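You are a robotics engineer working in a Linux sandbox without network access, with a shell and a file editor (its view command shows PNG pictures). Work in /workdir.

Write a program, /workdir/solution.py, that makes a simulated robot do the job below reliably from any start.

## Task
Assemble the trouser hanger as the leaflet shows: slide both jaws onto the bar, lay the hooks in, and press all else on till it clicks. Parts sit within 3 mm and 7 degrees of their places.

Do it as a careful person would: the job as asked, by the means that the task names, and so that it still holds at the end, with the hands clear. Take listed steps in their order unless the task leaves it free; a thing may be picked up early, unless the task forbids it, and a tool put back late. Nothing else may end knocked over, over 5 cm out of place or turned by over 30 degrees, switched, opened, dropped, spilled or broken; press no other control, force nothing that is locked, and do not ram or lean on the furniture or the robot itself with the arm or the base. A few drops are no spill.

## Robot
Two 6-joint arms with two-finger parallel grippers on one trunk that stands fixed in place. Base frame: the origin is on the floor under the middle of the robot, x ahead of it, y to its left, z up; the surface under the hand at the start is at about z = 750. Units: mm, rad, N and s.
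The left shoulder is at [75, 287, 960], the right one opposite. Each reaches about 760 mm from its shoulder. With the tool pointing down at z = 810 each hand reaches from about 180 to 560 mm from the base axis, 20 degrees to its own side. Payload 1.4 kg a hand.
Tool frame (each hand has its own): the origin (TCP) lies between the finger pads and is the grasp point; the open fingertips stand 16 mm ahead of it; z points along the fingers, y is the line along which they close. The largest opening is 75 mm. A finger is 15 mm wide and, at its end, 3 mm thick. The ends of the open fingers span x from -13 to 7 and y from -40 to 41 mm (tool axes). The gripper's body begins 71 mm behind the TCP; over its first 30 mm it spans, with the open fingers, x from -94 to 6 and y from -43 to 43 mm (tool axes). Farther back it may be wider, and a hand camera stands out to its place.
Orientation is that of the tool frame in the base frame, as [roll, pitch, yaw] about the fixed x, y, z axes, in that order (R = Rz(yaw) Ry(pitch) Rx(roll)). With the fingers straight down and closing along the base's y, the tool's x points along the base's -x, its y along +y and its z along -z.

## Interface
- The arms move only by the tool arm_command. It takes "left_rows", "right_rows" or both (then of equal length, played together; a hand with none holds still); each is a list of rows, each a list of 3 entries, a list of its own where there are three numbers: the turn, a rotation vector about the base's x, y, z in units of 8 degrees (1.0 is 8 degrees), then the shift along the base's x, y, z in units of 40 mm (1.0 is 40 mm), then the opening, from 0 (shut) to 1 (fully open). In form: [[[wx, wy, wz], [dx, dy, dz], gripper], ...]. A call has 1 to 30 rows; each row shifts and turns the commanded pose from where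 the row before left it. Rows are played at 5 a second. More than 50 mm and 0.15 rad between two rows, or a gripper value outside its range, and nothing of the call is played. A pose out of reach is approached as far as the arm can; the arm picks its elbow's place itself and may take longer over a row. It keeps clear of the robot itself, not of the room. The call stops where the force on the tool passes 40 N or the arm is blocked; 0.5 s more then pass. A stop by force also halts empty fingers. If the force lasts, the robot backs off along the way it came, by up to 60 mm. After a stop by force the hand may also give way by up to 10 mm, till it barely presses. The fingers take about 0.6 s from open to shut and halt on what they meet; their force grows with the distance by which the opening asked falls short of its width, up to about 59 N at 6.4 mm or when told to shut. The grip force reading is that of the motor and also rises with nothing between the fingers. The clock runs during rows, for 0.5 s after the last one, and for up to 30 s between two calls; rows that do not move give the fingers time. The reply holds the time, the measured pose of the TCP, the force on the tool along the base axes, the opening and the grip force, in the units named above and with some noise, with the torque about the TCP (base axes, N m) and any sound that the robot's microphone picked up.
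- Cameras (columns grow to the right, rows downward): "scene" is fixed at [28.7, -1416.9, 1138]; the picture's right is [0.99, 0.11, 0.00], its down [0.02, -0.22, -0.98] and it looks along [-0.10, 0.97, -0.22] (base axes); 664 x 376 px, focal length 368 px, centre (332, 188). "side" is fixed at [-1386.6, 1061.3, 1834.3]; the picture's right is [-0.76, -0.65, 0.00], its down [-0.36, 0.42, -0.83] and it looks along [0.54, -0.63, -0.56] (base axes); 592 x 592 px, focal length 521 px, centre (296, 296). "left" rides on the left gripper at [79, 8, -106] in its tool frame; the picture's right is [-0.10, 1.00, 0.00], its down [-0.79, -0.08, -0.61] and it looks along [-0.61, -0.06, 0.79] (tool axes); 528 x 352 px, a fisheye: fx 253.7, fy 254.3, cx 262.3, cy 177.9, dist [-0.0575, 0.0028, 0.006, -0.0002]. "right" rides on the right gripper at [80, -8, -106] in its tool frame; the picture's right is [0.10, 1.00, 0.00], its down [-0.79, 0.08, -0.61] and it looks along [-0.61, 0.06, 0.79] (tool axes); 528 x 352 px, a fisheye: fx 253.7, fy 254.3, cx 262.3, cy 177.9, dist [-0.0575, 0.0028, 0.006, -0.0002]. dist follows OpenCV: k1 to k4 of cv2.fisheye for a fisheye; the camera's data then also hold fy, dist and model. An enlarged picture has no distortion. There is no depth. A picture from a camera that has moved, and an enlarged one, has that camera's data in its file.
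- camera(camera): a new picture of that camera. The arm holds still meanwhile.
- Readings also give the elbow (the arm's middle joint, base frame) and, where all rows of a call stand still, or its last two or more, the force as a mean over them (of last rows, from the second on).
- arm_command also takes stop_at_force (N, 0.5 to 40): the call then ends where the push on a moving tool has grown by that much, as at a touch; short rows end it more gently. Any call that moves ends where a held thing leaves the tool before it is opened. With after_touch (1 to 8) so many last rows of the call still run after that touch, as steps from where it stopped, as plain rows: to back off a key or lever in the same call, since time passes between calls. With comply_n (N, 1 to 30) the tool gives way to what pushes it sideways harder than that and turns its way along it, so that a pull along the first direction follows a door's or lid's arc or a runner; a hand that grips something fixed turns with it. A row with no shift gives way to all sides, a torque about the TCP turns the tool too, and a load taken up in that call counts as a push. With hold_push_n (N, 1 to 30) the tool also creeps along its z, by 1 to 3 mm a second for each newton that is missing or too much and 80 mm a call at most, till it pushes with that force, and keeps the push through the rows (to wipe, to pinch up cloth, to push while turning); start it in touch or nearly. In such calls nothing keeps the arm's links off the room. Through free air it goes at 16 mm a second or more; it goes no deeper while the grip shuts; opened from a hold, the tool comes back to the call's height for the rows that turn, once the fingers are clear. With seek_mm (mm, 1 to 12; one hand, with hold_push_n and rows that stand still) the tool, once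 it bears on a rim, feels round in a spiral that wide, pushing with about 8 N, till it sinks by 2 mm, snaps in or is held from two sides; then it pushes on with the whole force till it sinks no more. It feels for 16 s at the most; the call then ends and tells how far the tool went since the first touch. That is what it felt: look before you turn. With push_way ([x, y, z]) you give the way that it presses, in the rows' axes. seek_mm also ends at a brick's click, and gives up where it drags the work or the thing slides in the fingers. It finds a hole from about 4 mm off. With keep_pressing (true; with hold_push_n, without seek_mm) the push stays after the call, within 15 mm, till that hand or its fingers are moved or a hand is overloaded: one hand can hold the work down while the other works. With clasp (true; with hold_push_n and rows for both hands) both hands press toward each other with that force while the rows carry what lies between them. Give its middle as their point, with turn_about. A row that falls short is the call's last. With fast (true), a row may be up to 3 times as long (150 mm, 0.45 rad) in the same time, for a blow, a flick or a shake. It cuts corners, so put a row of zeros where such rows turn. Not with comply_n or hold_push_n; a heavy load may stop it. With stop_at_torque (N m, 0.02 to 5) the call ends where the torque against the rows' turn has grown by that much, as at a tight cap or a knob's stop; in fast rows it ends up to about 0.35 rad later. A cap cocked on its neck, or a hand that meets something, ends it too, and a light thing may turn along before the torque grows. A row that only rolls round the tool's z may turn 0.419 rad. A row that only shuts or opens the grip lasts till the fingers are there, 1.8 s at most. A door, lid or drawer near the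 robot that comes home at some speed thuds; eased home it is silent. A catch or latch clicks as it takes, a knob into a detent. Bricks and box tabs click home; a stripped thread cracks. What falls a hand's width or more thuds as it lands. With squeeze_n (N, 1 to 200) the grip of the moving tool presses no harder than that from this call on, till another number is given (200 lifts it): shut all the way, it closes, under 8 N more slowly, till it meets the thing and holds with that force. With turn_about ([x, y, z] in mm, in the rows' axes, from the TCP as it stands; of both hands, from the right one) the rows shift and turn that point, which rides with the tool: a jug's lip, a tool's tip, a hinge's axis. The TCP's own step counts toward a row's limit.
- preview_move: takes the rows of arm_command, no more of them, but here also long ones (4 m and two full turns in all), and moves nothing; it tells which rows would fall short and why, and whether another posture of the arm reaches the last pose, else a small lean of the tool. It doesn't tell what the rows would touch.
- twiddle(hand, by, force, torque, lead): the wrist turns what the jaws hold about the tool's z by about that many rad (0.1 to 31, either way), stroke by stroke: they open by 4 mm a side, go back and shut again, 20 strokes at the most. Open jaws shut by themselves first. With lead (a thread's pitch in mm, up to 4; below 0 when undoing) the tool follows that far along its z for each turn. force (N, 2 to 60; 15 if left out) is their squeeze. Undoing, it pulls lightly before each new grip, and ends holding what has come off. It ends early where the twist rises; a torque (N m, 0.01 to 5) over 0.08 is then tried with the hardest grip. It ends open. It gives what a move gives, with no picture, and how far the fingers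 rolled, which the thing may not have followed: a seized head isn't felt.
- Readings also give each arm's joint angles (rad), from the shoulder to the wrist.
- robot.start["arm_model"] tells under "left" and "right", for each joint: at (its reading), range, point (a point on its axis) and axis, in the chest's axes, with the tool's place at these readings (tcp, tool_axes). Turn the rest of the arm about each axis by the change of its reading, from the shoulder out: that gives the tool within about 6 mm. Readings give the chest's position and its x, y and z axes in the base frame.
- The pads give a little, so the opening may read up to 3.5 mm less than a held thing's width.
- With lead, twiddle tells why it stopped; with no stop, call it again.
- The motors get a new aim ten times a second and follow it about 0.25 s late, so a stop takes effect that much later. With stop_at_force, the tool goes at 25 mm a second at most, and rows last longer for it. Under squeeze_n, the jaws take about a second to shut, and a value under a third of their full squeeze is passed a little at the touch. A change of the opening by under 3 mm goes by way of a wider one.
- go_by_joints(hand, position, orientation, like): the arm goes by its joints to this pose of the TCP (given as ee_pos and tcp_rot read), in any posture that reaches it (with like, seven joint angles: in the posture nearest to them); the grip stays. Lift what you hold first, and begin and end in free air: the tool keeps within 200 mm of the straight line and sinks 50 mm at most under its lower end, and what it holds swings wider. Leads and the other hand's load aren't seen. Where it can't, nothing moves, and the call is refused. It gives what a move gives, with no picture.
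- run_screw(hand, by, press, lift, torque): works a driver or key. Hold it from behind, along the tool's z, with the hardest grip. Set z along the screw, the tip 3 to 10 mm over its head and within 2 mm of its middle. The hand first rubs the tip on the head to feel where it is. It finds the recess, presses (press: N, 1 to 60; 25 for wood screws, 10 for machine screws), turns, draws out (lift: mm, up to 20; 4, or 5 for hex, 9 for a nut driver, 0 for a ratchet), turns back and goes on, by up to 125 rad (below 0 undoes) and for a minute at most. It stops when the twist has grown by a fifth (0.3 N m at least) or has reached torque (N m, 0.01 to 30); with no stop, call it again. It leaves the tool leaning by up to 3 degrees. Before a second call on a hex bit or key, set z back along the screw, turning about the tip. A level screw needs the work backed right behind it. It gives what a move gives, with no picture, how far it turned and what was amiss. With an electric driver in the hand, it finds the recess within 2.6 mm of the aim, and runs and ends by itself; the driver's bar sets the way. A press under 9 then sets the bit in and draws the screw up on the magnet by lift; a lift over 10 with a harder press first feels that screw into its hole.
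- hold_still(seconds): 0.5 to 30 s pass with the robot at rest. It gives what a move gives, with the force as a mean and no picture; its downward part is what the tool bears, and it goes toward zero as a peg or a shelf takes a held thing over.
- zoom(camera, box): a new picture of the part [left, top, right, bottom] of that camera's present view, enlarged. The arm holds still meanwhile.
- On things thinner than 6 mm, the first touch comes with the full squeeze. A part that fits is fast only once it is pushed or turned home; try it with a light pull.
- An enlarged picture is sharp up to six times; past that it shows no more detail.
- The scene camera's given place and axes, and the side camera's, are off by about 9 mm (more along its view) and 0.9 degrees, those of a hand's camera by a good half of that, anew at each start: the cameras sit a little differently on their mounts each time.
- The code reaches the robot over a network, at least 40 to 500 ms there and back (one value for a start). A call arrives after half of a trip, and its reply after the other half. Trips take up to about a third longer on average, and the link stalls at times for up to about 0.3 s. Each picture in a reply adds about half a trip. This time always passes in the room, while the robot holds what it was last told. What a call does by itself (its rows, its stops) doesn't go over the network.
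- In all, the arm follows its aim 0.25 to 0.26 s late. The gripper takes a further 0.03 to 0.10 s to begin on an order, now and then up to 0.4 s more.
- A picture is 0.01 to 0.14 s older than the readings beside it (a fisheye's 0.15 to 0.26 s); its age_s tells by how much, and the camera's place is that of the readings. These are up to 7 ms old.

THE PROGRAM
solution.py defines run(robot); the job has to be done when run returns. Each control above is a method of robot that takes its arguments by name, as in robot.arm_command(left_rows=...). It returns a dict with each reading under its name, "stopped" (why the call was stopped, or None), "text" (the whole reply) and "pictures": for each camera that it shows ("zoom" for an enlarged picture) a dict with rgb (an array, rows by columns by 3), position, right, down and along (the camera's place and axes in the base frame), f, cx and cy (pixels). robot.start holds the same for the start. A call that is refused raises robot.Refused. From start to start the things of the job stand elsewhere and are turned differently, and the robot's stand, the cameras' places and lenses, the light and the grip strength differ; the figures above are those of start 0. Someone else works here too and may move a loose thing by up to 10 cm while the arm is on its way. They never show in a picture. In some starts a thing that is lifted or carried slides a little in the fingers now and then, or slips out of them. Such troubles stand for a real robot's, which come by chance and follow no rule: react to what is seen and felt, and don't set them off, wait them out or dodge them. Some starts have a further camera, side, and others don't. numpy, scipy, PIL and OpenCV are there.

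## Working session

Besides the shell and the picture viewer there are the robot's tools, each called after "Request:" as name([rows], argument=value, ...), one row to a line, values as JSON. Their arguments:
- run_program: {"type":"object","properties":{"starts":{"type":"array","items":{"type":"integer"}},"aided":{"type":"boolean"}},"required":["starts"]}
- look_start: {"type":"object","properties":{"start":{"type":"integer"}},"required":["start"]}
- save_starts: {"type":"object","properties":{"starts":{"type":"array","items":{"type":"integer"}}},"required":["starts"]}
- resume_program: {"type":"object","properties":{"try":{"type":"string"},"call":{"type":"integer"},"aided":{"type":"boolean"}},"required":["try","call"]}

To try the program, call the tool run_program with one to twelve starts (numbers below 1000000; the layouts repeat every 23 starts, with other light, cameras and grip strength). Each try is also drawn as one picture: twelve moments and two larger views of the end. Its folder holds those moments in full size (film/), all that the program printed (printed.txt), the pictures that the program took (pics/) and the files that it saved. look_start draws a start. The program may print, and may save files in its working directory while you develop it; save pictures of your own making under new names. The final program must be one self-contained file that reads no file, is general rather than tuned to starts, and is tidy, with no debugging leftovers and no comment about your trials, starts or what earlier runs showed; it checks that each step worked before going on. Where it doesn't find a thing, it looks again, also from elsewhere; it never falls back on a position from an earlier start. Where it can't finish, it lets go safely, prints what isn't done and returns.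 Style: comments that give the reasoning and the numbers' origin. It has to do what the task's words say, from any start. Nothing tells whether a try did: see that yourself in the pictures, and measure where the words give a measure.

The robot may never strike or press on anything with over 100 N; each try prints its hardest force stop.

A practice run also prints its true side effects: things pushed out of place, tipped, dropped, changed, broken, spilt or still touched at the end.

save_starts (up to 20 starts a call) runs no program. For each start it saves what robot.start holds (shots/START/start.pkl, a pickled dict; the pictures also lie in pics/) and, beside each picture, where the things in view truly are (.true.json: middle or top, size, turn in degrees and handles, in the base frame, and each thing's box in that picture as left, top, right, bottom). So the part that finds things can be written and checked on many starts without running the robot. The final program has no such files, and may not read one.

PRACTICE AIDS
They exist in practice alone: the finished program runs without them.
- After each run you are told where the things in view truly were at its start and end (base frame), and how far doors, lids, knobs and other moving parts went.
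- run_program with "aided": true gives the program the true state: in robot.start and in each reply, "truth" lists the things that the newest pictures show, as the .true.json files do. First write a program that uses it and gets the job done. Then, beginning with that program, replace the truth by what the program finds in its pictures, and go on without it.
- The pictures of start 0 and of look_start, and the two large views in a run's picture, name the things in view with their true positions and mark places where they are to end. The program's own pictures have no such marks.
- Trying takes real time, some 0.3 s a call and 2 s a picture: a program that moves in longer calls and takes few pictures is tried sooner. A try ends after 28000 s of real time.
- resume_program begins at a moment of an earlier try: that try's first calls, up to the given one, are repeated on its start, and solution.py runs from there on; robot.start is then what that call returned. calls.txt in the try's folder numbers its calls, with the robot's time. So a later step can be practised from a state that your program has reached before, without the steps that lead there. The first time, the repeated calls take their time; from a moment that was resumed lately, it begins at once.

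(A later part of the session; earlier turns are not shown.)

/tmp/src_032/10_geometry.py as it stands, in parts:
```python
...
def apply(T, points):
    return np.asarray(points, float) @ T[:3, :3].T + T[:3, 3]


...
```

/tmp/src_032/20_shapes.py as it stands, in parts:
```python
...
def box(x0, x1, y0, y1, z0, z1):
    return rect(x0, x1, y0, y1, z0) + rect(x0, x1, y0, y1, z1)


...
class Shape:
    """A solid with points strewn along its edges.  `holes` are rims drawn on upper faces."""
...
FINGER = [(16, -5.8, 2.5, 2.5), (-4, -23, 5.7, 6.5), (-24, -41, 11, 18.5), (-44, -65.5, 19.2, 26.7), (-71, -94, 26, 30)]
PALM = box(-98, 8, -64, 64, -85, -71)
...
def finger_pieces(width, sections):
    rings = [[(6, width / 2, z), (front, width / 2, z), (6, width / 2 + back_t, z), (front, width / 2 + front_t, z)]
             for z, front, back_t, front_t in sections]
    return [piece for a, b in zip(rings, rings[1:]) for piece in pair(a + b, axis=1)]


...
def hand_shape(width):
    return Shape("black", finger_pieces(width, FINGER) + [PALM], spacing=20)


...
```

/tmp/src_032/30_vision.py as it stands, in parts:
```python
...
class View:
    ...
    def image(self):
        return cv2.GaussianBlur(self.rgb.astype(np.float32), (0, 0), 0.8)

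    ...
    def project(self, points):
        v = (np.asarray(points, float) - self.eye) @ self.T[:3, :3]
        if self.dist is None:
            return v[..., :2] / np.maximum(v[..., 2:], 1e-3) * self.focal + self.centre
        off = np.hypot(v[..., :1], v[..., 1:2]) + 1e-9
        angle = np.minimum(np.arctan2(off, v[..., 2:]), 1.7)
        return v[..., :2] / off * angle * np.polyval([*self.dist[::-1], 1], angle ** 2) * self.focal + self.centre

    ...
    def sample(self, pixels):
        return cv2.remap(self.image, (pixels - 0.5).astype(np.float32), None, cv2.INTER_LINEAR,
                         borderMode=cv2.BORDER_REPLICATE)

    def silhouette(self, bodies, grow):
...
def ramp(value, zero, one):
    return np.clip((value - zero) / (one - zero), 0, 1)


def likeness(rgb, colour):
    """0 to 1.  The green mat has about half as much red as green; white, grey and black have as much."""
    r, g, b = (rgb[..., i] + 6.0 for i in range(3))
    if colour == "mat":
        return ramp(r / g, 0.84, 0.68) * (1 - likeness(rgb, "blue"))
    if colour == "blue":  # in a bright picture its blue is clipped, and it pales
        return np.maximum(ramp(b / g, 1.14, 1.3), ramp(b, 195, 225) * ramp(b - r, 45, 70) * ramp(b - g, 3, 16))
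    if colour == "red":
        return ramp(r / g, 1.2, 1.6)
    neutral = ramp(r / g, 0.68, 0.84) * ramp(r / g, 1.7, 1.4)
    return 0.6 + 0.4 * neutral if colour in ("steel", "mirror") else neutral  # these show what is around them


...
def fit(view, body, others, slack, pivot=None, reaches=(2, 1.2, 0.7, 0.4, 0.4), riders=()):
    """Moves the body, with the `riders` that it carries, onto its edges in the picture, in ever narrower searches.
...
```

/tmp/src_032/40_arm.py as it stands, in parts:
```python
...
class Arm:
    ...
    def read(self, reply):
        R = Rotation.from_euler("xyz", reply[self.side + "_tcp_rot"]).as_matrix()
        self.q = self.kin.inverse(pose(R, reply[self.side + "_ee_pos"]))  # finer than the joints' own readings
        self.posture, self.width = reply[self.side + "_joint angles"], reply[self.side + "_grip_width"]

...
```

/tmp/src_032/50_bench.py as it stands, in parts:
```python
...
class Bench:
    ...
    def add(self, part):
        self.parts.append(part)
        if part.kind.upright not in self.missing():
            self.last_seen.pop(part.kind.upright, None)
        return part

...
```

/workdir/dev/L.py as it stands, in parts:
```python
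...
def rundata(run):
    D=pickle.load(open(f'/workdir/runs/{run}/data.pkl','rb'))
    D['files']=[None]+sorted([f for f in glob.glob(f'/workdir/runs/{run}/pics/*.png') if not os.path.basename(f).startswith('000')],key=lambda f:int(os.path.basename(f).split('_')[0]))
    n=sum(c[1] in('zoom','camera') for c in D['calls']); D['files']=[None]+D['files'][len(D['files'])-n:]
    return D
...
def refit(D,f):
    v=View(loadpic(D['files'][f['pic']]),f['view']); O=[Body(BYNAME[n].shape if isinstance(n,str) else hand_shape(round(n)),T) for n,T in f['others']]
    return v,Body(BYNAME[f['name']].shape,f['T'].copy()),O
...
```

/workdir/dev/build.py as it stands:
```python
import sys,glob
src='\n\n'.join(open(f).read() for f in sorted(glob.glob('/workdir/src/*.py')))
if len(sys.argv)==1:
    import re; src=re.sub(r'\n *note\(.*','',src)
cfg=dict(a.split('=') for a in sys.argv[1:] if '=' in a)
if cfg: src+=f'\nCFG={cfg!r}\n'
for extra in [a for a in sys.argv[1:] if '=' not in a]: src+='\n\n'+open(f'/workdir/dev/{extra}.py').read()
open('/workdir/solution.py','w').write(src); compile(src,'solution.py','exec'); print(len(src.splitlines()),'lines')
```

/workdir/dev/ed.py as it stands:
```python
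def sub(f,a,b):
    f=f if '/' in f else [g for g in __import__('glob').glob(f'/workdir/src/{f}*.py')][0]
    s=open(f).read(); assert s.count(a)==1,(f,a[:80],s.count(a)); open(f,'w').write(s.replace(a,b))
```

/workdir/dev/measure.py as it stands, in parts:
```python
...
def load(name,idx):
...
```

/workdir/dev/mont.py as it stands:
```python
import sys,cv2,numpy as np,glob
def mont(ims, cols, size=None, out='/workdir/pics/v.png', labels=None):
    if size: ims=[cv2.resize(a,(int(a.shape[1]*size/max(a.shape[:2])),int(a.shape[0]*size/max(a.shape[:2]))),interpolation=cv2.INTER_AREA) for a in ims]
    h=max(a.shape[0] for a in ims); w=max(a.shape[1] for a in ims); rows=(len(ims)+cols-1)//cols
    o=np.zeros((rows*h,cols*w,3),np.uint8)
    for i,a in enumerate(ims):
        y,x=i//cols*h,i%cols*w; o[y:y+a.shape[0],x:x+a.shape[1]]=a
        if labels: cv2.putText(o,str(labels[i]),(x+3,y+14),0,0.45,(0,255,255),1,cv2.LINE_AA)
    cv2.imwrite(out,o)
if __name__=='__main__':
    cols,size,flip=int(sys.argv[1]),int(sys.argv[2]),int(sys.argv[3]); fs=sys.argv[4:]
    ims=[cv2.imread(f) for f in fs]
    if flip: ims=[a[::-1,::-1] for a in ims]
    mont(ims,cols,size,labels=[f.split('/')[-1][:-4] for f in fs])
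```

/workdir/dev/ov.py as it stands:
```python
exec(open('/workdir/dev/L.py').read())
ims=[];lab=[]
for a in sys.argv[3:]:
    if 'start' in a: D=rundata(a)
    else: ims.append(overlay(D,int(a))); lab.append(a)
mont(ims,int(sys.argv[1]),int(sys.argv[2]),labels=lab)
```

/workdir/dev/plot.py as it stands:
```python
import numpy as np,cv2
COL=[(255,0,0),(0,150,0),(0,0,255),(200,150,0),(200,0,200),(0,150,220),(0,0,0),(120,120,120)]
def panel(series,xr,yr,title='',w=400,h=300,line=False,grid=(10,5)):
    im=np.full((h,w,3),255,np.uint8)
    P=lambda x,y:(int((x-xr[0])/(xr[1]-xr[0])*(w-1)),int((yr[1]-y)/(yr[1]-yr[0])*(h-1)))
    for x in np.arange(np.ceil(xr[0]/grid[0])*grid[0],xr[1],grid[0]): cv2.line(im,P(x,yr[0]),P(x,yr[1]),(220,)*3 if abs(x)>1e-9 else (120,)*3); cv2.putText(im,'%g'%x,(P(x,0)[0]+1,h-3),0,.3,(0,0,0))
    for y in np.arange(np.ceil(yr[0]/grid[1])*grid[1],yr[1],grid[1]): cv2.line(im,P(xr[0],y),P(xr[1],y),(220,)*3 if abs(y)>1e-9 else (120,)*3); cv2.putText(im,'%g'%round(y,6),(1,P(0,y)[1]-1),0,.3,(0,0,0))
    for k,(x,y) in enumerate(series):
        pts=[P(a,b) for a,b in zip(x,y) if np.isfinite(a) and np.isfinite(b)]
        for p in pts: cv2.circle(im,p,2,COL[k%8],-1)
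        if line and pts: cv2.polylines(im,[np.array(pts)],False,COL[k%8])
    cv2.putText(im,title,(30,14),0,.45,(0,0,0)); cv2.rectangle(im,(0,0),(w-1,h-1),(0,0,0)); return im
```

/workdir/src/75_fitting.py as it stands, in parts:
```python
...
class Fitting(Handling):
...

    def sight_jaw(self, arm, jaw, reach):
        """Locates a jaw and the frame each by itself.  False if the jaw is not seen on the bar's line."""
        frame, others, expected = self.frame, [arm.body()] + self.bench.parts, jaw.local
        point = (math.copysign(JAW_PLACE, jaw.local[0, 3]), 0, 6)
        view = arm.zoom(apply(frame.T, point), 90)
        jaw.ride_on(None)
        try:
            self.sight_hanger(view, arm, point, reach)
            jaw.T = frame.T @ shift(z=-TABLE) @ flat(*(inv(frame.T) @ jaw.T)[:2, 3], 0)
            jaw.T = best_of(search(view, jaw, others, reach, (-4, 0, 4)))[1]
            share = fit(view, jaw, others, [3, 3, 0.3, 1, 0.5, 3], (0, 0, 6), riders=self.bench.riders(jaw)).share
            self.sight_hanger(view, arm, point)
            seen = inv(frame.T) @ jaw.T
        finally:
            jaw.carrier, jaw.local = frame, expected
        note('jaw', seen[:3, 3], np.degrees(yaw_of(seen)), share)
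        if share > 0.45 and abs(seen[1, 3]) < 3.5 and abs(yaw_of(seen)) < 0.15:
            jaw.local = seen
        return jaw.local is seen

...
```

View /workdir/pics/v.png

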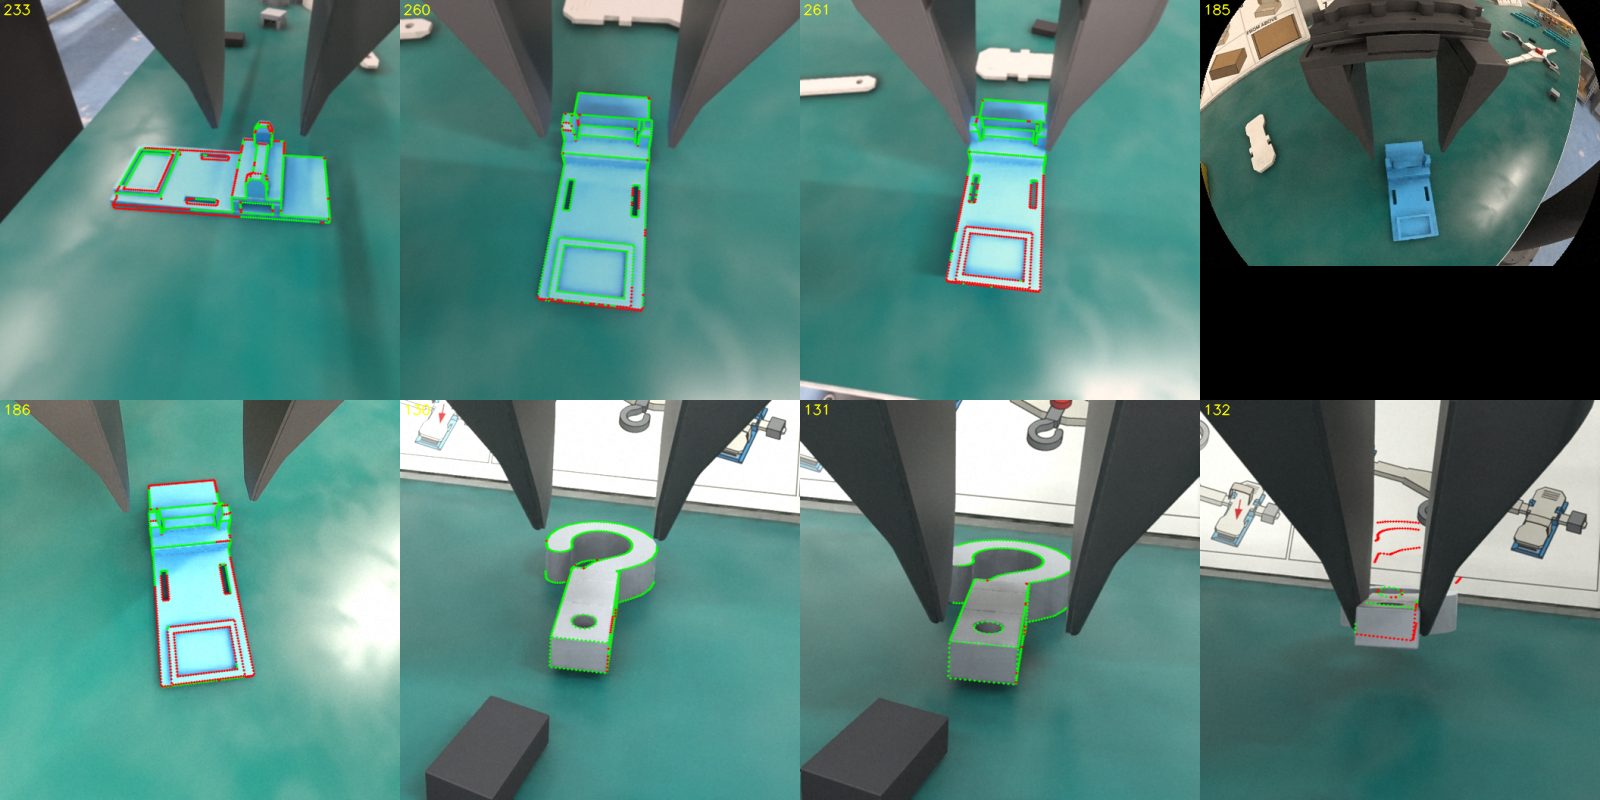

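```bash
cd /workdir; cat > /tmp/t.py <<'EOF'
exec(open('/workdir/dev/L.py').read())
for run,pics in (('032_start103',(233,260,261,290,292)),('032_start107',(186,))):
    D=rundata(run)
    for pic in pics:
        f=[f for f in D['fits'] if f['pic']==pic and f['name']=='jaw'][0]; v,b,O=refit(D,f)
        P=v.project(apply(b.T,[(0,-20,2.5),(0,-35,2.5),(0,-52,2.5),(0,22,2.5),(30,-30,0),(-30,-30,0)]))
        print(run,pic,v.sample(P[None])[0].round().astype(int).tolist())
        if pic in(186,261):
            im=v.image.reshape(-1,3)[~v.silhouette([b],5).ravel()]
            for lo in (170,190,210,230,245): m=im[(im[:,2]>lo)&(im[:,2]<lo+10)]; print('   mat',lo,len(m) and (np.median(m,0),np.percentile(m[:,2]-m[:,0],99)))
EOF
OMP_NUM_THREADS=1 python3 /tmp/t.py
```

```text
032_start103 233 [[129, 198, 215], [156, 213, 215], [175, 219, 216], [107, 187, 214], [89, 143, 135], [47, 120, 116]]
032_start103 260 [[117, 193, 210], [123, 196, 210], [131, 198, 210], [75, 129, 167], [78, 134, 126], [39, 113, 107]]
032_start103 261 [[164, 235, 236], [176, 239, 236], [183, 240, 235], [80, 134, 171], [84, 149, 140], [54, 120, 115]]
   mat 170 (array([146.2 , 182.41, 174.26], dtype=float32), np.float32(34.060333))
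   mat 190 (array([178.08, 202.98, 194.94], dtype=float32), np.float32(23.403906))
   mat 210 (array([212.26, 223.66, 215.6 ], dtype=float32), np.float32(40.285427))
   mat 230 (array([254.52, 245.44, 235.18], dtype=float32), np.float32(-8.84408))
   mat 245 0
032_start103 290 [[150, 214, 214], [156, 216, 213], [164, 218, 214], [85, 132, 168], [80, 142, 134], [60, 125, 119]]
032_start103 292 [[238, 218, 208], [36, 63, 59], [44, 100, 92], [107, 132, 123], [37, 64, 60], [190, 175, 164]]
032_start107 186 [[150, 253, 253], [168, 254, 253], [172, 254, 254], [139, 242, 253], [91, 164, 150], [49, 152, 135]]
   mat 170 (array([144.56, 190.24, 174.96], dtype=float32), np.float32(38.46542))
   mat 190 (array([178.62, 210.92, 194.99], dtype=float32), np.float32(20.671776))
   mat 210 (array([207.38, 231.01, 214.65], dtype=float32), np.float32(11.413207))
   mat 230 (array([236.17, 250.61, 235.22], dtype=float32), np.float32(2.692659))
   mat 245 (array([254.3 , 254.44, 253.87], dtype=float32), np.float32(0.9527364))
```

```bash
cd /workdir; cat > /tmp/t.py <<'EOF'
exec(open('/workdir/dev/L.py').read())
def new(rgb):
    r, g, b = (rgb[..., i] + 6.0 for i in range(3))
    return np.maximum(ramp(b / g, 1.14, 1.3), ramp(b, 190, 215) * ramp(b - r, 28, 48) * ramp(b - g, -12, -4))
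out=[]
for run in sorted(glob.glob('/workdir/runs/03[012]_*')):
    best=[]
    for f in sorted(glob.glob(run+'/pics/*.png'))[4::3]:
        im=cv2.GaussianBlur(cv2.imread(f)[:,:,::-1].astype(np.float32),(0,0),0.8)[::2,::2]
        old=cv2.dilate((likeness(im,'blue')>0.9).astype(np.uint8),np.ones((41,41),np.uint8))>0
        best.append((((new(im)>0.5)&~old).mean(),f))
    out.append(max(best))
out.sort(reverse=True)
for o in out[:12]: print(round(o[0],4),o[1][14:])
ims=[]
for _,f in out[:8]:
    im=cv2.imread(f); m=(new(cv2.GaussianBlur(im[:,:,::-1].astype(np.float32),(0,0),0.8))>0.5).astype(np.uint8)
    cv2.drawContours(im,cv2.findContours(m,cv2.RETR_LIST,cv2.CHAIN_APPROX_NONE)[0],-1,(0,0,255),1); ims.append(im)
mont(ims,4,350)
EOF
OMP_NUM_THREADS=1 python3 /tmp/t.py
```

```text
0.4204 030_start19/pics/077_zoom.png
0.411 032_start110/pics/138_zoom.png
0.3449 032_start103/pics/025_zoom.png
0.3404 032_start105/pics/091_zoom.png
0.3347 031_start41/pics/088_zoom.png
0.3205 031_start36/pics/105_zoom.png
0.3012 032_start100/pics/126_zoom.png
0.2965 030_start17/pics/097_zoom.png
0.2872 030_start18/pics/012_zoom.png
0.281 032_start104/pics/050_zoom.png
0.279 030_start20/pics/121_zoom.png
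0.2698 031_start70/pics/688_zoom.png
```

View /workdir/pics/v.png

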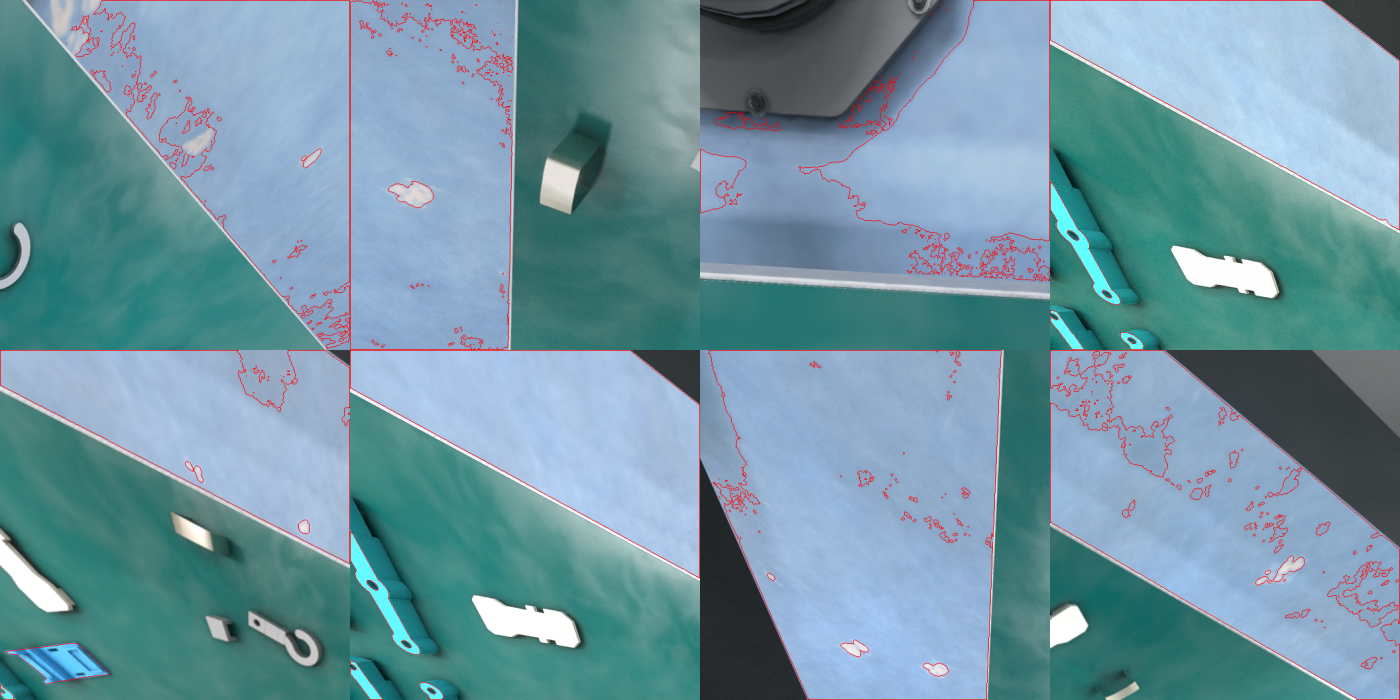

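```bash
cd /workdir; sed -i 's/(((new(im)>0.5)&~old).mean(),f)/(((new(im)>0.5)\&(im[...,2]<im[...,1]+8)\&~old).mean(),f)/' /tmp/t.py; OMP_NUM_THREADS=1 python3 /tmp/t.py
```

```text
0.1035 032_start110/pics/837_zoom.png
0.0963 030_start13/pics/136_zoom.png
0.0865 030_start12/pics/650_zoom.png
0.0815 030_start19/pics/789_zoom.png
0.0808 030_start16/pics/1330_zoom.png
0.0725 031_start39/pics/093_zoom.png
0.0512 032_start111/pics/121_zoom.png
0.0491 030_start15/pics/344_zoom.png
0.0432 032_start108/pics/470_zoom.png
0.0399 031_start41/pics/141_zoom.png
0.0398 031_start70/pics/108_zoom.png
0.0394 030_start69/pics/135_zoom.png
```

View /workdir/pics/v.png

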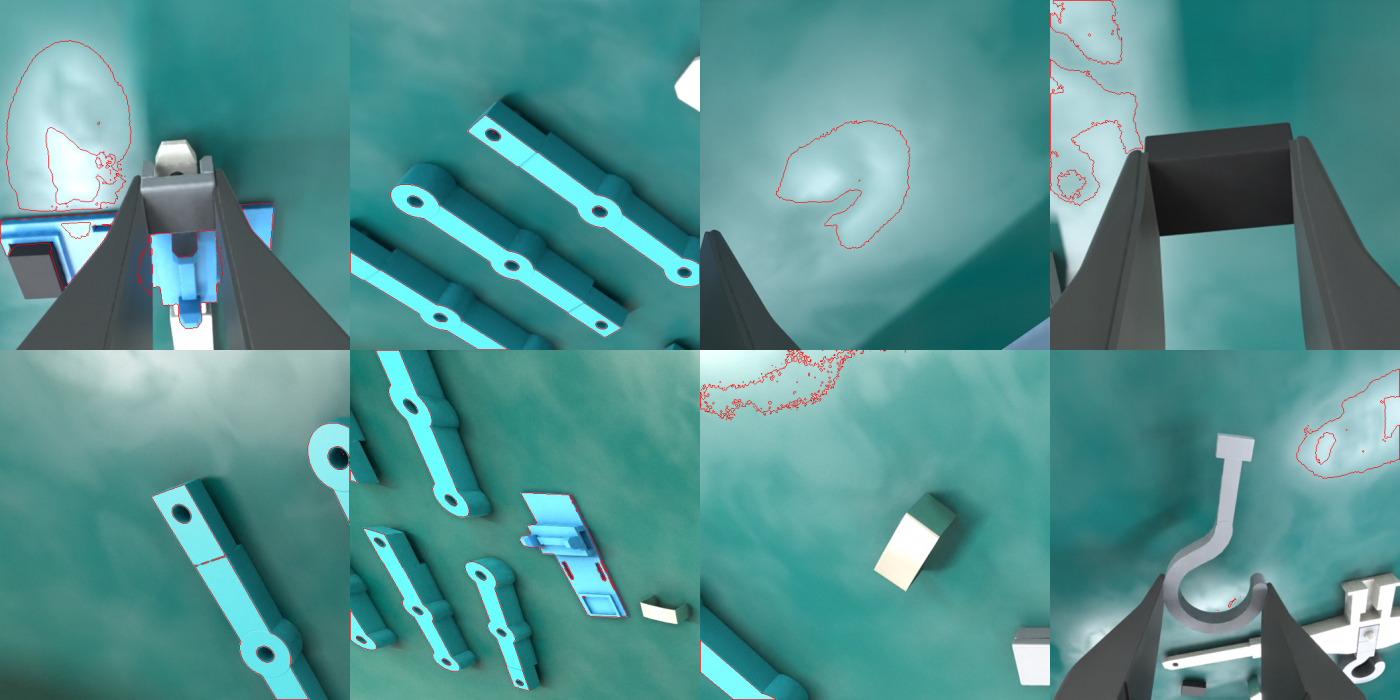

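```bash
cd /workdir; python3 - <<'EOF'
exec(open('/workdir/dev/ed.py').read())
sub('30','''    if colour == "blue":  # in a bright picture its blue is clipped, and it pales
        return np.maximum(ramp(b / g, 1.14, 1.3), ramp(b, 195, 225) * ramp(b - r, 45, 70) * ramp(b - g, 3, 16))''','''    if colour == "blue":  # in a bright picture its blue is clipped, and it pales to cyan
        return np.maximum(ramp(b / g, 1.14, 1.3), ramp(b, 190, 215) * ramp(b - r, 30, 52) * ramp(b - g, -12, -4))''')
EOF
cat > /tmp/t.py <<'EOF'
exec(open('/workdir/dev/L.py').read())
newl=likeness; s=open('/tmp/src_032/30_vision.py').read(); exec(s[s.index('def likeness'):s.index('Edges = ')]); oldl=likeness
R=[]
for run in sorted(glob.glob('/workdir/runs/03[12]_*')):
    run=os.path.basename(run); D=rundata(run); seen=set()
    for f in D['fits']:
        if f['name']=='jaw' and f['who'] in('locate','refit','sight_jaw') and f['pic'] not in seen and (f['share']<0.75 or f['pic']%3==0):
            seen.add(f['pic']); res=[]
            for likeness in (oldl,newl):
                v,b,O=refit(D,f); b.T=f['T0']; res.append((fit(v,b,O,[3,3,3,1.5,1.5,3]).share,b.centre))
            R.append((res[1][0]-res[0][0],res[0][0],res[1][0],np.linalg.norm(res[0][1]-res[1][1]),run,f['pic']))
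R.sort(); print(len(R))
for r in R[:6]+R[-12:]: print(np.round(r[1:4],2),r[4:])
EOF
OMP_NUM_THREADS=1 python3 /tmp/t.py
```

```text
394
[0.65 0.63 0.02] ('031_start38', 345)
[0.58 0.57 0.01] ('031_start72', 392)
[0.6  0.59 0.06] ('032_start104', 359)
[0.71 0.71 0.  ] ('031_start75', 384)
[0.67 0.67 0.08] ('032_start104', 278)
[0.89 0.89 0.01] ('032_start107', 267)
[0.51 0.7  0.02] ('032_start107', 289)
[0.76 0.95 0.18] ('031_start70', 231)
[0.52 0.73 1.42] ('032_start105', 111)
[0.42 0.67 0.93] ('032_start103', 356)
[0.66 0.94 0.02] ('032_start107', 231)
[0.67 0.98 0.16] ('032_start107', 213)
[0.64 0.95 0.26] ('032_start103', 292)
[0.6  0.96 0.22] ('032_start110', 234)
[0.53 0.9  2.58] ('032_start103', 233)
[0.51 0.95 0.4 ] ('032_start103', 290)
[0.47 0.94 0.17] ('032_start103', 261)
[0.48 0.96 0.09] ('032_start107', 186)
```

```bash
cd /workdir; cat > dev/weak.py <<'EOF'
exec(open('/workdir/dev/L.py').read())
R=[]
for run in sorted(glob.glob('/workdir/runs/'+sys.argv[1])):
    run=os.path.basename(run); D=pickle.load(open(f'/workdir/runs/{run}/data.pkl','rb')); B={}
    for f in D['fits']:
        if f['who']=='fit_hanger' and f['name']!='frame': continue
        k=(f['pic'],f['who'],f['name']); B[k]=max(B.get(k,0),f['share'])
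    R+=[(k[1],k[2],round(float(s),2),run[1:3]+'/'+run[9:],k[0]) for k,s in B.items()]
for k,g in itertools.groupby(sorted(R),lambda r:r[:2]):
    g=list(g); print(*k,len(g),'p5',np.percentile([r[2] for r in g],5).round(2),' '.join(f'{r[2]}@{r[3]}:{r[4]}' for r in g[:6] if r[2]<0.68))
EOF
OMP_NUM_THREADS=1 python3 dev/weak.py '03[12]_*'
```

```text
fit_hanger frame 3190 p5 0.81 0.52@31/72:274 0.58@32/110:292 0.64@32/111:320 0.65@31/71:321 0.65@32/103:356 0.65@32/107:277
locate button 81 p5 0.95 
locate end stop 136 p5 0.87 
locate frame 65 p5 0.74 0.21@31/77:114
locate jaw 190 p5 0.86 0.48@32/107:186 0.53@32/103:233 0.67@32/107:231
locate large hook 124 p5 0.93 
locate lever 185 p5 0.94 
locate neck cover 80 p5 0.96 
locate pad 196 p5 0.87 
locate small hook 95 p5 0.93 
locate spring 174 p5 0.84 0.64@31/41:355
refit button 185 p5 0.89 
refit end stop 455 p5 0.74 
refit frame 22 p5 0.66 0.57@32/107:279 0.66@31/70:148
refit jaw 180 p5 0.82 0.48@32/103:261 0.51@32/103:290 0.54@32/105:111 0.64@32/103:292
refit large hook 205 p5 0.93 0.45@31/42:155
refit lever 324 p5 0.92 
refit neck cover 182 p5 0.91 
refit pad 356 p5 0.71 0.57@31/72:258 0.59@31/71:279 0.59@32/103:313 0.6@31/77:270 0.6@32/109:275 0.6@32/111:296
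refit small hook 257 p5 0.9 0.25@32/100:132
refit spring 473 p5 0.75 0.66@31/41:380 0.67@32/103:416 0.67@32/104:334
sight_jaw jaw 725 p5 0.75 0.6@32/103:367 0.61@32/103:356 0.62@32/107:289 0.62@32/110:234 0.63@31/70:284 0.64@31/70:364
sits end stop 71 p5 0.86 
sits large hook 24 p5 0.94 
sits small hook 24 p5 0.94 
sits spring 3 p5 0.53 0.5@31/70:363
```

```bash
cd /workdir; python3 dev/ov.py 4 400 031_start72 274 258 032_start110 292 032_start107 279; grep -B6 -A8 "p279 " runs/032_start107/log.txt | grep -v "CHECKP" | sed 's/hold([^)]*) //; s/  */ /g' | cut -c1-130; grep -B4 -A4 "p274 " runs/031_start72/log.txt | cut -c1-130
```

```text
[706 p275 789s] ==== advance end stop on the left
[706 p275 789s] >> move_frame
[706 p275 789s] >> pick frame <right lean 0 cost 1.0 at [385. -68.] -100>
[710 p277 800s] fit fit_hanger frame 0.63/1591 [ 0.02 -0. -0. ] [ 0. 0. -0.]
[710 p277 800s] fit fit_hanger frame 0.65/1592 [ 0.02 -0. -0. ] [0. 0. 0.]
[721 p279 812s] fit refit frame 0.57/110 [ 1. -0.31 0.06] [-0.3 0.6 0.4]
[721 p279 812s] fit refit frame 0.48/120 [-1.66 0.72 1.34] [-0.8 0.4 0.5]
[721 p279 812s] >> set_down <right lean 0 cost 1.0 at [410. 35.] -100>
[735 p281 829s] ==== advance end stop on the left
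[735 p281 829s] >> pick end stop <left lean 10 cost 1.7 at [528. 142.] 153>
[741 p283 841s] fit locate end stop 0.93/143 [-0.63 -0.17 -1.48] [0.3 0.3 0. ]
[743 p284 844s] fit locate end stop 0.99/174 [-1.59 0.14 -2.04] [-0.1 -1.9 0.3]
[755 p285 857s] fit refit end stop 0.97/99 [-1.01 0.15 0.12] [-1.1 -1.5 -1.2]
[755 p285 857s] >> insert end stop on the left <left lean 10 cost 0.8 at [436. 186.] 79>
[761 p289 862s] fit fit_hanger frame 0.67/670 [ 0. 0. -0.] [ 0. -0. -0.]
[703 p266 777s] ==== advance end stop on the left
[703 p266 777s] >> pick end stop <left hold(0, 0, 5, 90, 20) lean 0 cost 0.3 at [448. 225.] 118>
[719 p271 793s]    fit refit end stop 0.84/114 [ 0.21 -0.   -0.1 ] [ 0.4 -3.3 -0. ]
[719 p271 793s] >> insert end stop on the left <left hold(0, 0, 5, 90, 20) lean 0 cost 0.2 at [371. 217.] 92>
[724 p274 796s]    fit fit_hanger frame 0.51/733 [ 0. -0.  0.] [ 0. -0.  0.]
[724 p274 796s]    fit fit_hanger frame 0.52/724 [ 0. -0.  0.] [ 0. -0. -0.]
[724 p274 796s]    fit fit_hanger frame 0.52/709 [0. 0. 0.] [ 0. -0. -0.]
[724 p274 796s]    fit fit_hanger frame 0.52/708 [-0. -0. -0.] [0. 0. 0.]
[724 p274 796s] jaw [-118.16    0.36   -0.03] -1.09 0.86
[727 p276 799s]    fit refit end stop 0.79/109 [-0.09 -0.13  0.01] [-0.1  2.2  0. ]
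[731 p277 802s] aligned [ 0.19  0.97 10.39]
[738 p277 810s] entered [-0.99 -2.25  5.31]
[748 p281 816s] aligned [0.08 0.61 6.14]
```

View /workdir/pics/v.png

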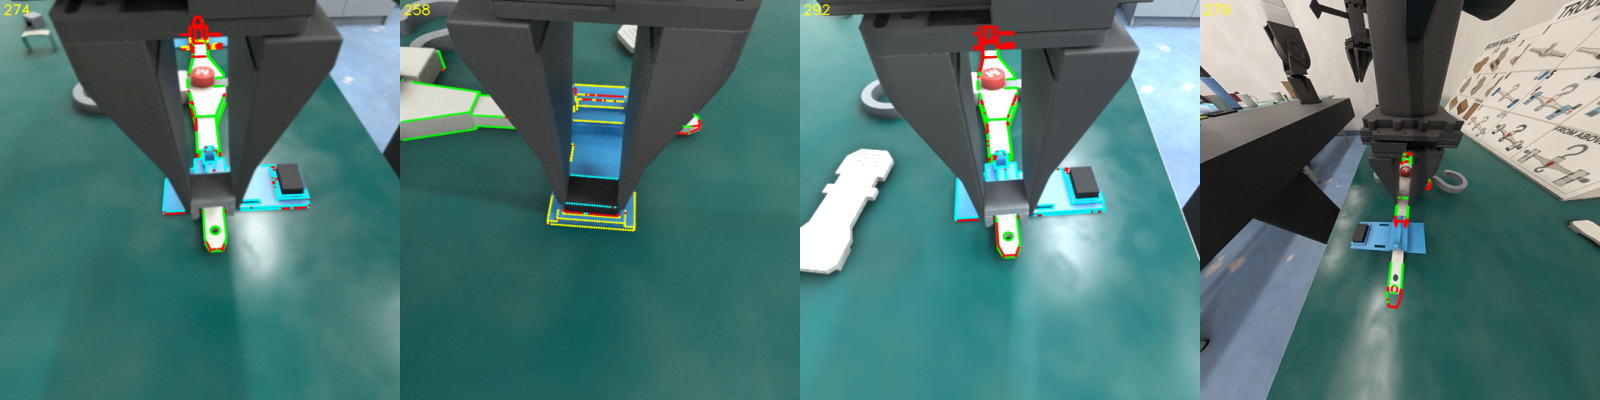

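```bash
cd /workdir; cat > /tmp/t.py <<'EOF'
exec(open('/workdir/dev/L.py').read())
ims=[]
for run,pic in (('031_start72',274),('032_start110',292),('031_start42',251),('031_start42',273)):
    D=rundata(run); f=[f for f in D['fits'] if f['pic']==pic and f['name']=='frame'][-1]; v,b,O=refit(D,f); H=O[0].T
    im=np.ascontiguousarray(v.rgb[:,:,::-1])
    for z,c in ((-71,(0,0,255)),(-65,(0,255,255)),(-59,(0,255,0))):
        cv2.polylines(im,[v.project(apply(H,[(-98,-64,z),(-98,64,z)])).astype(np.int32)],False,c)
    ims.append(np.ascontiguousarray(im[::-1,::-1]))
mont(ims,4,400)
EOF
OMP_NUM_THREADS=1 python3 /tmp/t.py; sed -n 176,183p src/20_shapes.py
```

```text
    return Shape("red", [circle(0, 0, 11, 0, 48) + circle(0, 0, 11, 9.75, 48)], fillet=0.4)


# The hand, in the tool's axes.  Finger sections, measured in the other hand's pictures:
# z, x of the slanting front edge, thickness at the straight back edge (x = 6) and at the front edge.
FINGER = [(16, -5.8, 2.5, 2.5), (-4, -23, 5.7, 6.5), (-24, -41, 11, 18.5), (-44, -65.5, 19.2, 26.7), (-71, -94, 26, 30)]
PALM = box(-98, 8, -64, 64, -85, -71)
TIP = np.array([0.0, 0.0, 16.0])  # the point between the ends of the fingers
```

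View /workdir/pics/v.png

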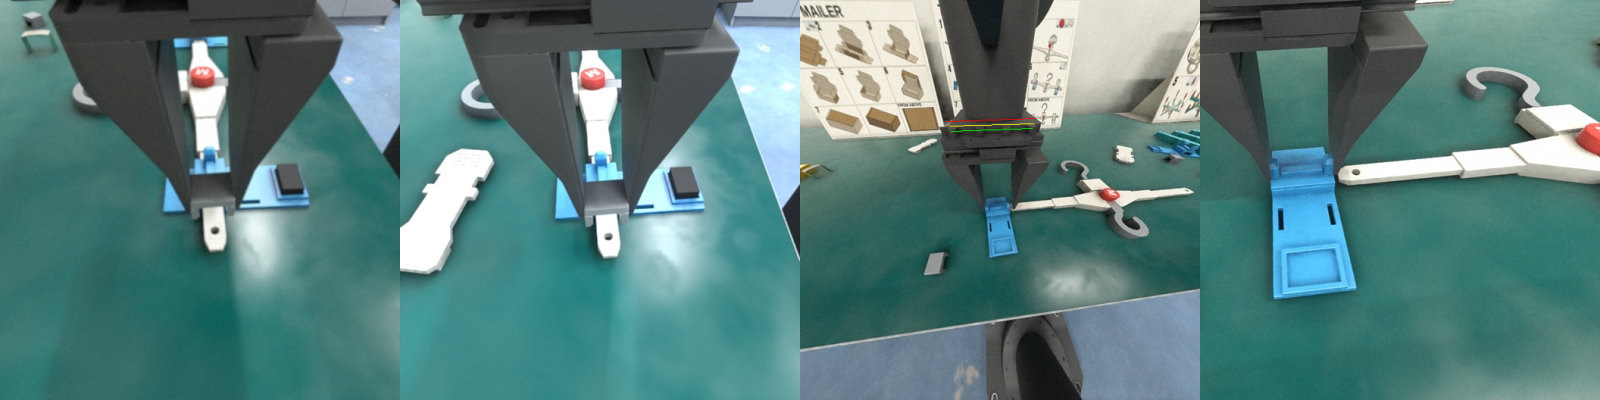

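```bash
cd /workdir; sed -i 's/(-98,-64,z),(-98,64,z)/(8,-64,z),(8,64,z)/' /tmp/t.py; OMP_NUM_THREADS=1 python3 /tmp/t.py
```

```text
(no output)
```

View /workdir/pics/v.png

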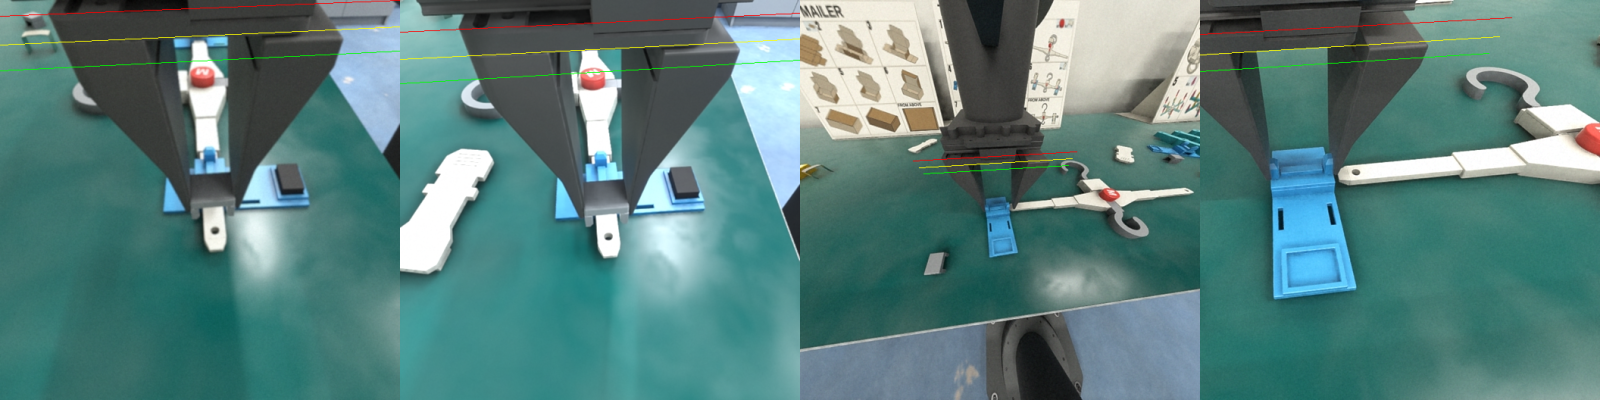

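```bash
cd /workdir; python3 - <<'EOF'
exec(open('/workdir/dev/ed.py').read())
sub('20','''    return Shape("black", finger_pieces(width, FINGER) + [PALM], spacing=20)''','''    slides = box(-20, 8, -width / 2 - 5, width / 2 + 5, -72, -64.5)
    return Shape("black", finger_pieces(width, FINGER) + [slides, PALM], spacing=20)''')
EOF
sed -n 1,114p src/20_shapes.py; sed -n 131,138p src/20_shapes.py; sed -n 153,177p src/20_shapes.py
```

```text
# --------------------------------------------------------------------------------------
# Shapes: every part is a union of convex pieces, each given by its corners
# --------------------------------------------------------------------------------------

def rect(x0, x1, y0, y1, z):
    return [(x0, y0, z), (x1, y0, z), (x1, y1, z), (x0, y1, z)]


def box(x0, x1, y0, y1, z0, z1):
    return rect(x0, x1, y0, y1, z0) + rect(x0, x1, y0, y1, z1)


def prism(outline, z0, z1):
    return [(x, y, z) for z in (z0, z1) for x, y in outline]


def circle(x, y, radius, z, corners=16):
    return [(x + radius * math.cos(a), y + radius * math.sin(a), z)
            for a in np.arange(corners) * 2 * np.pi / corners]


def arc(y, radius, first_degree, last_degree, count):
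    return [(radius * math.cos(a), y + radius * math.sin(a))
            for a in np.radians(np.linspace(first_degree, last_degree, count))]


def pair(points, axis=0):
    """A piece and its mirror image."""
    return [np.array(points, float), np.array(points, float) * np.where(np.arange(3) == axis, -1, 1)]


def band(line, width, height):
    """The pieces of a bent band with round ends."""
    line = np.array(line, float)
    side = unit(np.gradient(line, axis=0))[:, ::-1] * [1, -1] * width / 2
    return ([prism([*(line + side)[k:k + 2], *(line - side)[k:k + 2]], 0, height) for k in range(len(line) - 1)]
            + [circle(*end, width / 2, 0) + circle(*end, width / 2, height) for end in line[[0, -1]]])


class Shape:
    """A solid with points strewn along its edges.  `holes` are rims drawn on upper faces."""

    def __init__(self, colour, pieces, holes=(), fillet=0.0, spacing=1.0):
        self.colour, self.fillet = colour, fillet
        self.pieces = [np.array(p, float) for p in pieces]
        self.corners = np.vstack(self.pieces)
        self.low, self.high = self.corners.min(axis=0), self.corners.max(axis=0)
        self.middle = (self.low + self.high) / 2
        self.radius = np.linalg.norm(self.corners - self.middle, axis=1).max()
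        planes, edges = [], []
        for piece in self.pieces:
            hull = ConvexHull(piece)
            planes.append(np.unique(hull.equations.round(5), axis=0))
            for i, neighbours in enumerate(hull.neighbors):
                for j in neighbours[neighbours > i]:
                    n1, n2 = hull.equations[i, :3], hull.equations[j, :3]
                    if n1 @ n2 < 0.9995:
                        edges.append((*piece[np.intersect1d(hull.simplices[i], hull.simplices[j])], n1, n2, False))
        for hole in map(np.array, holes):
            edges += [(a, b, UP, unit(hole.mean(axis=0) - (a + b) / 2), True)
                      for a, b in zip(hole, np.roll(hole, 1, axis=0))]
        self.planes = np.vstack(planes).astype(np.float32)
        self.first_plane = np.cumsum([0] + [len(p) for p in planes[:-1]])
        samples = []
        for a, b, n1, n2, is_hole in edges:
            count = max(1, round(np.linalg.norm(b - a) / spacing))
            samples += [(*(a + (b - a) * (k + 0.5) / count), *(b - a), *n1, *n2, is_hole) for k in range(count)]
        points, along, n1, n2, is_hole = np.split(np.array(samples), [3, 6, 9, 12], axis=1)
        # Where a face runs on into a neighbouring piece there is no edge to be seen.
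        cosine = np.sum(n1 * n2, axis=1, keepdims=True)
        real = np.ones(len(points), bool)
        for face, other in ((n1, n2), (n2, n1)):
            real &= self.distance(points + 0.2 * unit(other - cosine * face) - 0.1 * face) > 0
        real |= is_hole[:, 0] > 0
        self.points, self.along, self.n1, self.n2, self.cosine = (
            a[real] for a in (points, unit(along), n1, n2, cosine))

    def distance(self, points):
        """A lower bound of each point's distance from the solid; negative inside."""
        height = points.astype(np.float32) @ self.planes[:, :3].T + self.planes[:, 3]
        return np.maximum.reduceat(height, self.first_plane, axis=1).min(axis=1)

    def hides(self, points, eye, grow):
        """Whether the solid, grown by `grow`, cuts the line from each point to the eye."""
        height = points.astype(np.float32) @ self.planes[:, :3].T + (self.planes[:, 3] - np.float32(grow))
        rate = (eye - points).astype(np.float32) @ self.planes[:, :3].T
        rate[np.abs(rate) < 1e-9] = 1e-9
        cut = -height / rate
        enter = np.maximum.reduceat(np.where(rate < 0, cut, 0), self.first_plane, axis=1)
        leave = np.minimum.reduceat(np.where(rate > 0, cut, 1), self.first_plane, axis=1)
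        return (np.maximum(enter, 0) < leave).any(axis=1)

    def edges(self, eye):
        """Edge points that face the eye, with their outward direction across the line of sight."""
        sight = unit(eye - self.points)
        f1, f2 = np.sum(sight * self.n1, axis=1), np.sum(sight * self.n2, axis=1)
        across = np.cross(sight, self.along)
        length = np.linalg.norm(across, axis=1, keepdims=True) + 1e-9
        corner = (self.n1 + self.n2) / (1 + self.cosine)
        across *= np.where(np.sum(across * corner, axis=1, keepdims=True) < 0, -1, 1) / length
        outline = np.minimum(f1, f2) < 0
        rounded = self.points + self.fillet * (np.where(outline[:, None], across, unit(corner)) - corner)
        keep = (np.maximum(f1, f2) > 0) & (outline | (self.cosine[:, 0] < 0.85)) & (length[:, 0] > 0.3)
        return [a[keep] for a in (self.points, rounded, across, self.along, outline)]


def outlines(shape, T):
    return [apply(T, piece) for piece in shape.pieces]


# All sizes below were measured by fitting the pieces to enlarged pictures of the parts.  Each part has the
# axes that the frame has in the finished hanger (x along the bar, y towards the large hook), and z = 0 where
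# it stands on the bench.



def small_hook_shape():
    line = [(0.11, -26), (-2.03, -30), (-7.19, -34)] + arc(-46, 14, 142, 380, 16)
    shank = [box(-6.95, 6.95, -20.65, 7.9, 2.55, 10.93), box(-6.95, 6.95, -27.94, -20.65, 0, 10.93)]
    return Shape("grey", band(line, 8.14, 10.93) + shank, [circle(0, 0, 3.1, 10.93)])



def spring_shape():
    outer = [(14.3, 0), (14.3, 17.4), (13.6, 19.5), (6.8, 20.8), (0, 20.85)]
    inner = [(13.1, 0), (13.1, 16.9), (12.7, 18.4), (6.7, 19.6), (0, 19.65)]
    return Shape("steel", [piece for k in range(4) for piece in pair(
        [(x, y, z) for x, z in outer[k:k + 2] + inner[k:k + 2] for y in (-6, 6)])])


def cover_shape():
    legs = pair(box(14.45, 17.5, -13.47, 13.47, 2.2, 10.75) + rect(15.8, 17.5, -13.47, 13.47, 0))
    return Shape("white", [box(-17.5, 17.5, -13.47, 13.47, 10.75, 13)] + legs, fillet=0.22)


def stop_shape():
    legs = pair(box(-8, 8, 6.4, 9.8, 2, 9) + rect(-8, 8, 8, 9.8, 0), axis=1)
    return Shape("grey", [box(-8, 8, -9.8, 9.8, 9, 14.3)] + legs, fillet=0.3)


def pad_shape():
    return Shape("black", [box(-11, 11, -7, 7, 1.2, 7.7) + rect(-10, 10, -6, 6, 0)], fillet=0.1)


def button_shape():
    return Shape("red", [circle(0, 0, 11, 0, 48) + circle(0, 0, 11, 9.75, 48)], fillet=0.4)
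```

```bash
cd /workdir; rm -rf /tmp/src_033; cp -r src /tmp/src_033; python3 dev/build.py; python3 dev/names.py; grep -n "note(\|open(\|pickle\|truth\|TODO\|start[0-9]" solution.py; python3 -m pyflakes solution.py 2>&1 | head
```

```text
2452 lines
undefined set()
unused {'run', '_', '__str__'}
bad globals set()
long []
1191:    def note(self, arm, part, relative, share):
1227:                    self.note(arm, part, inv(view.T) @ T, share)
1757:            self.bench.note(arm, part, inv(view.T) @ body.T, share)
python3.13: No module named pyflakes
```

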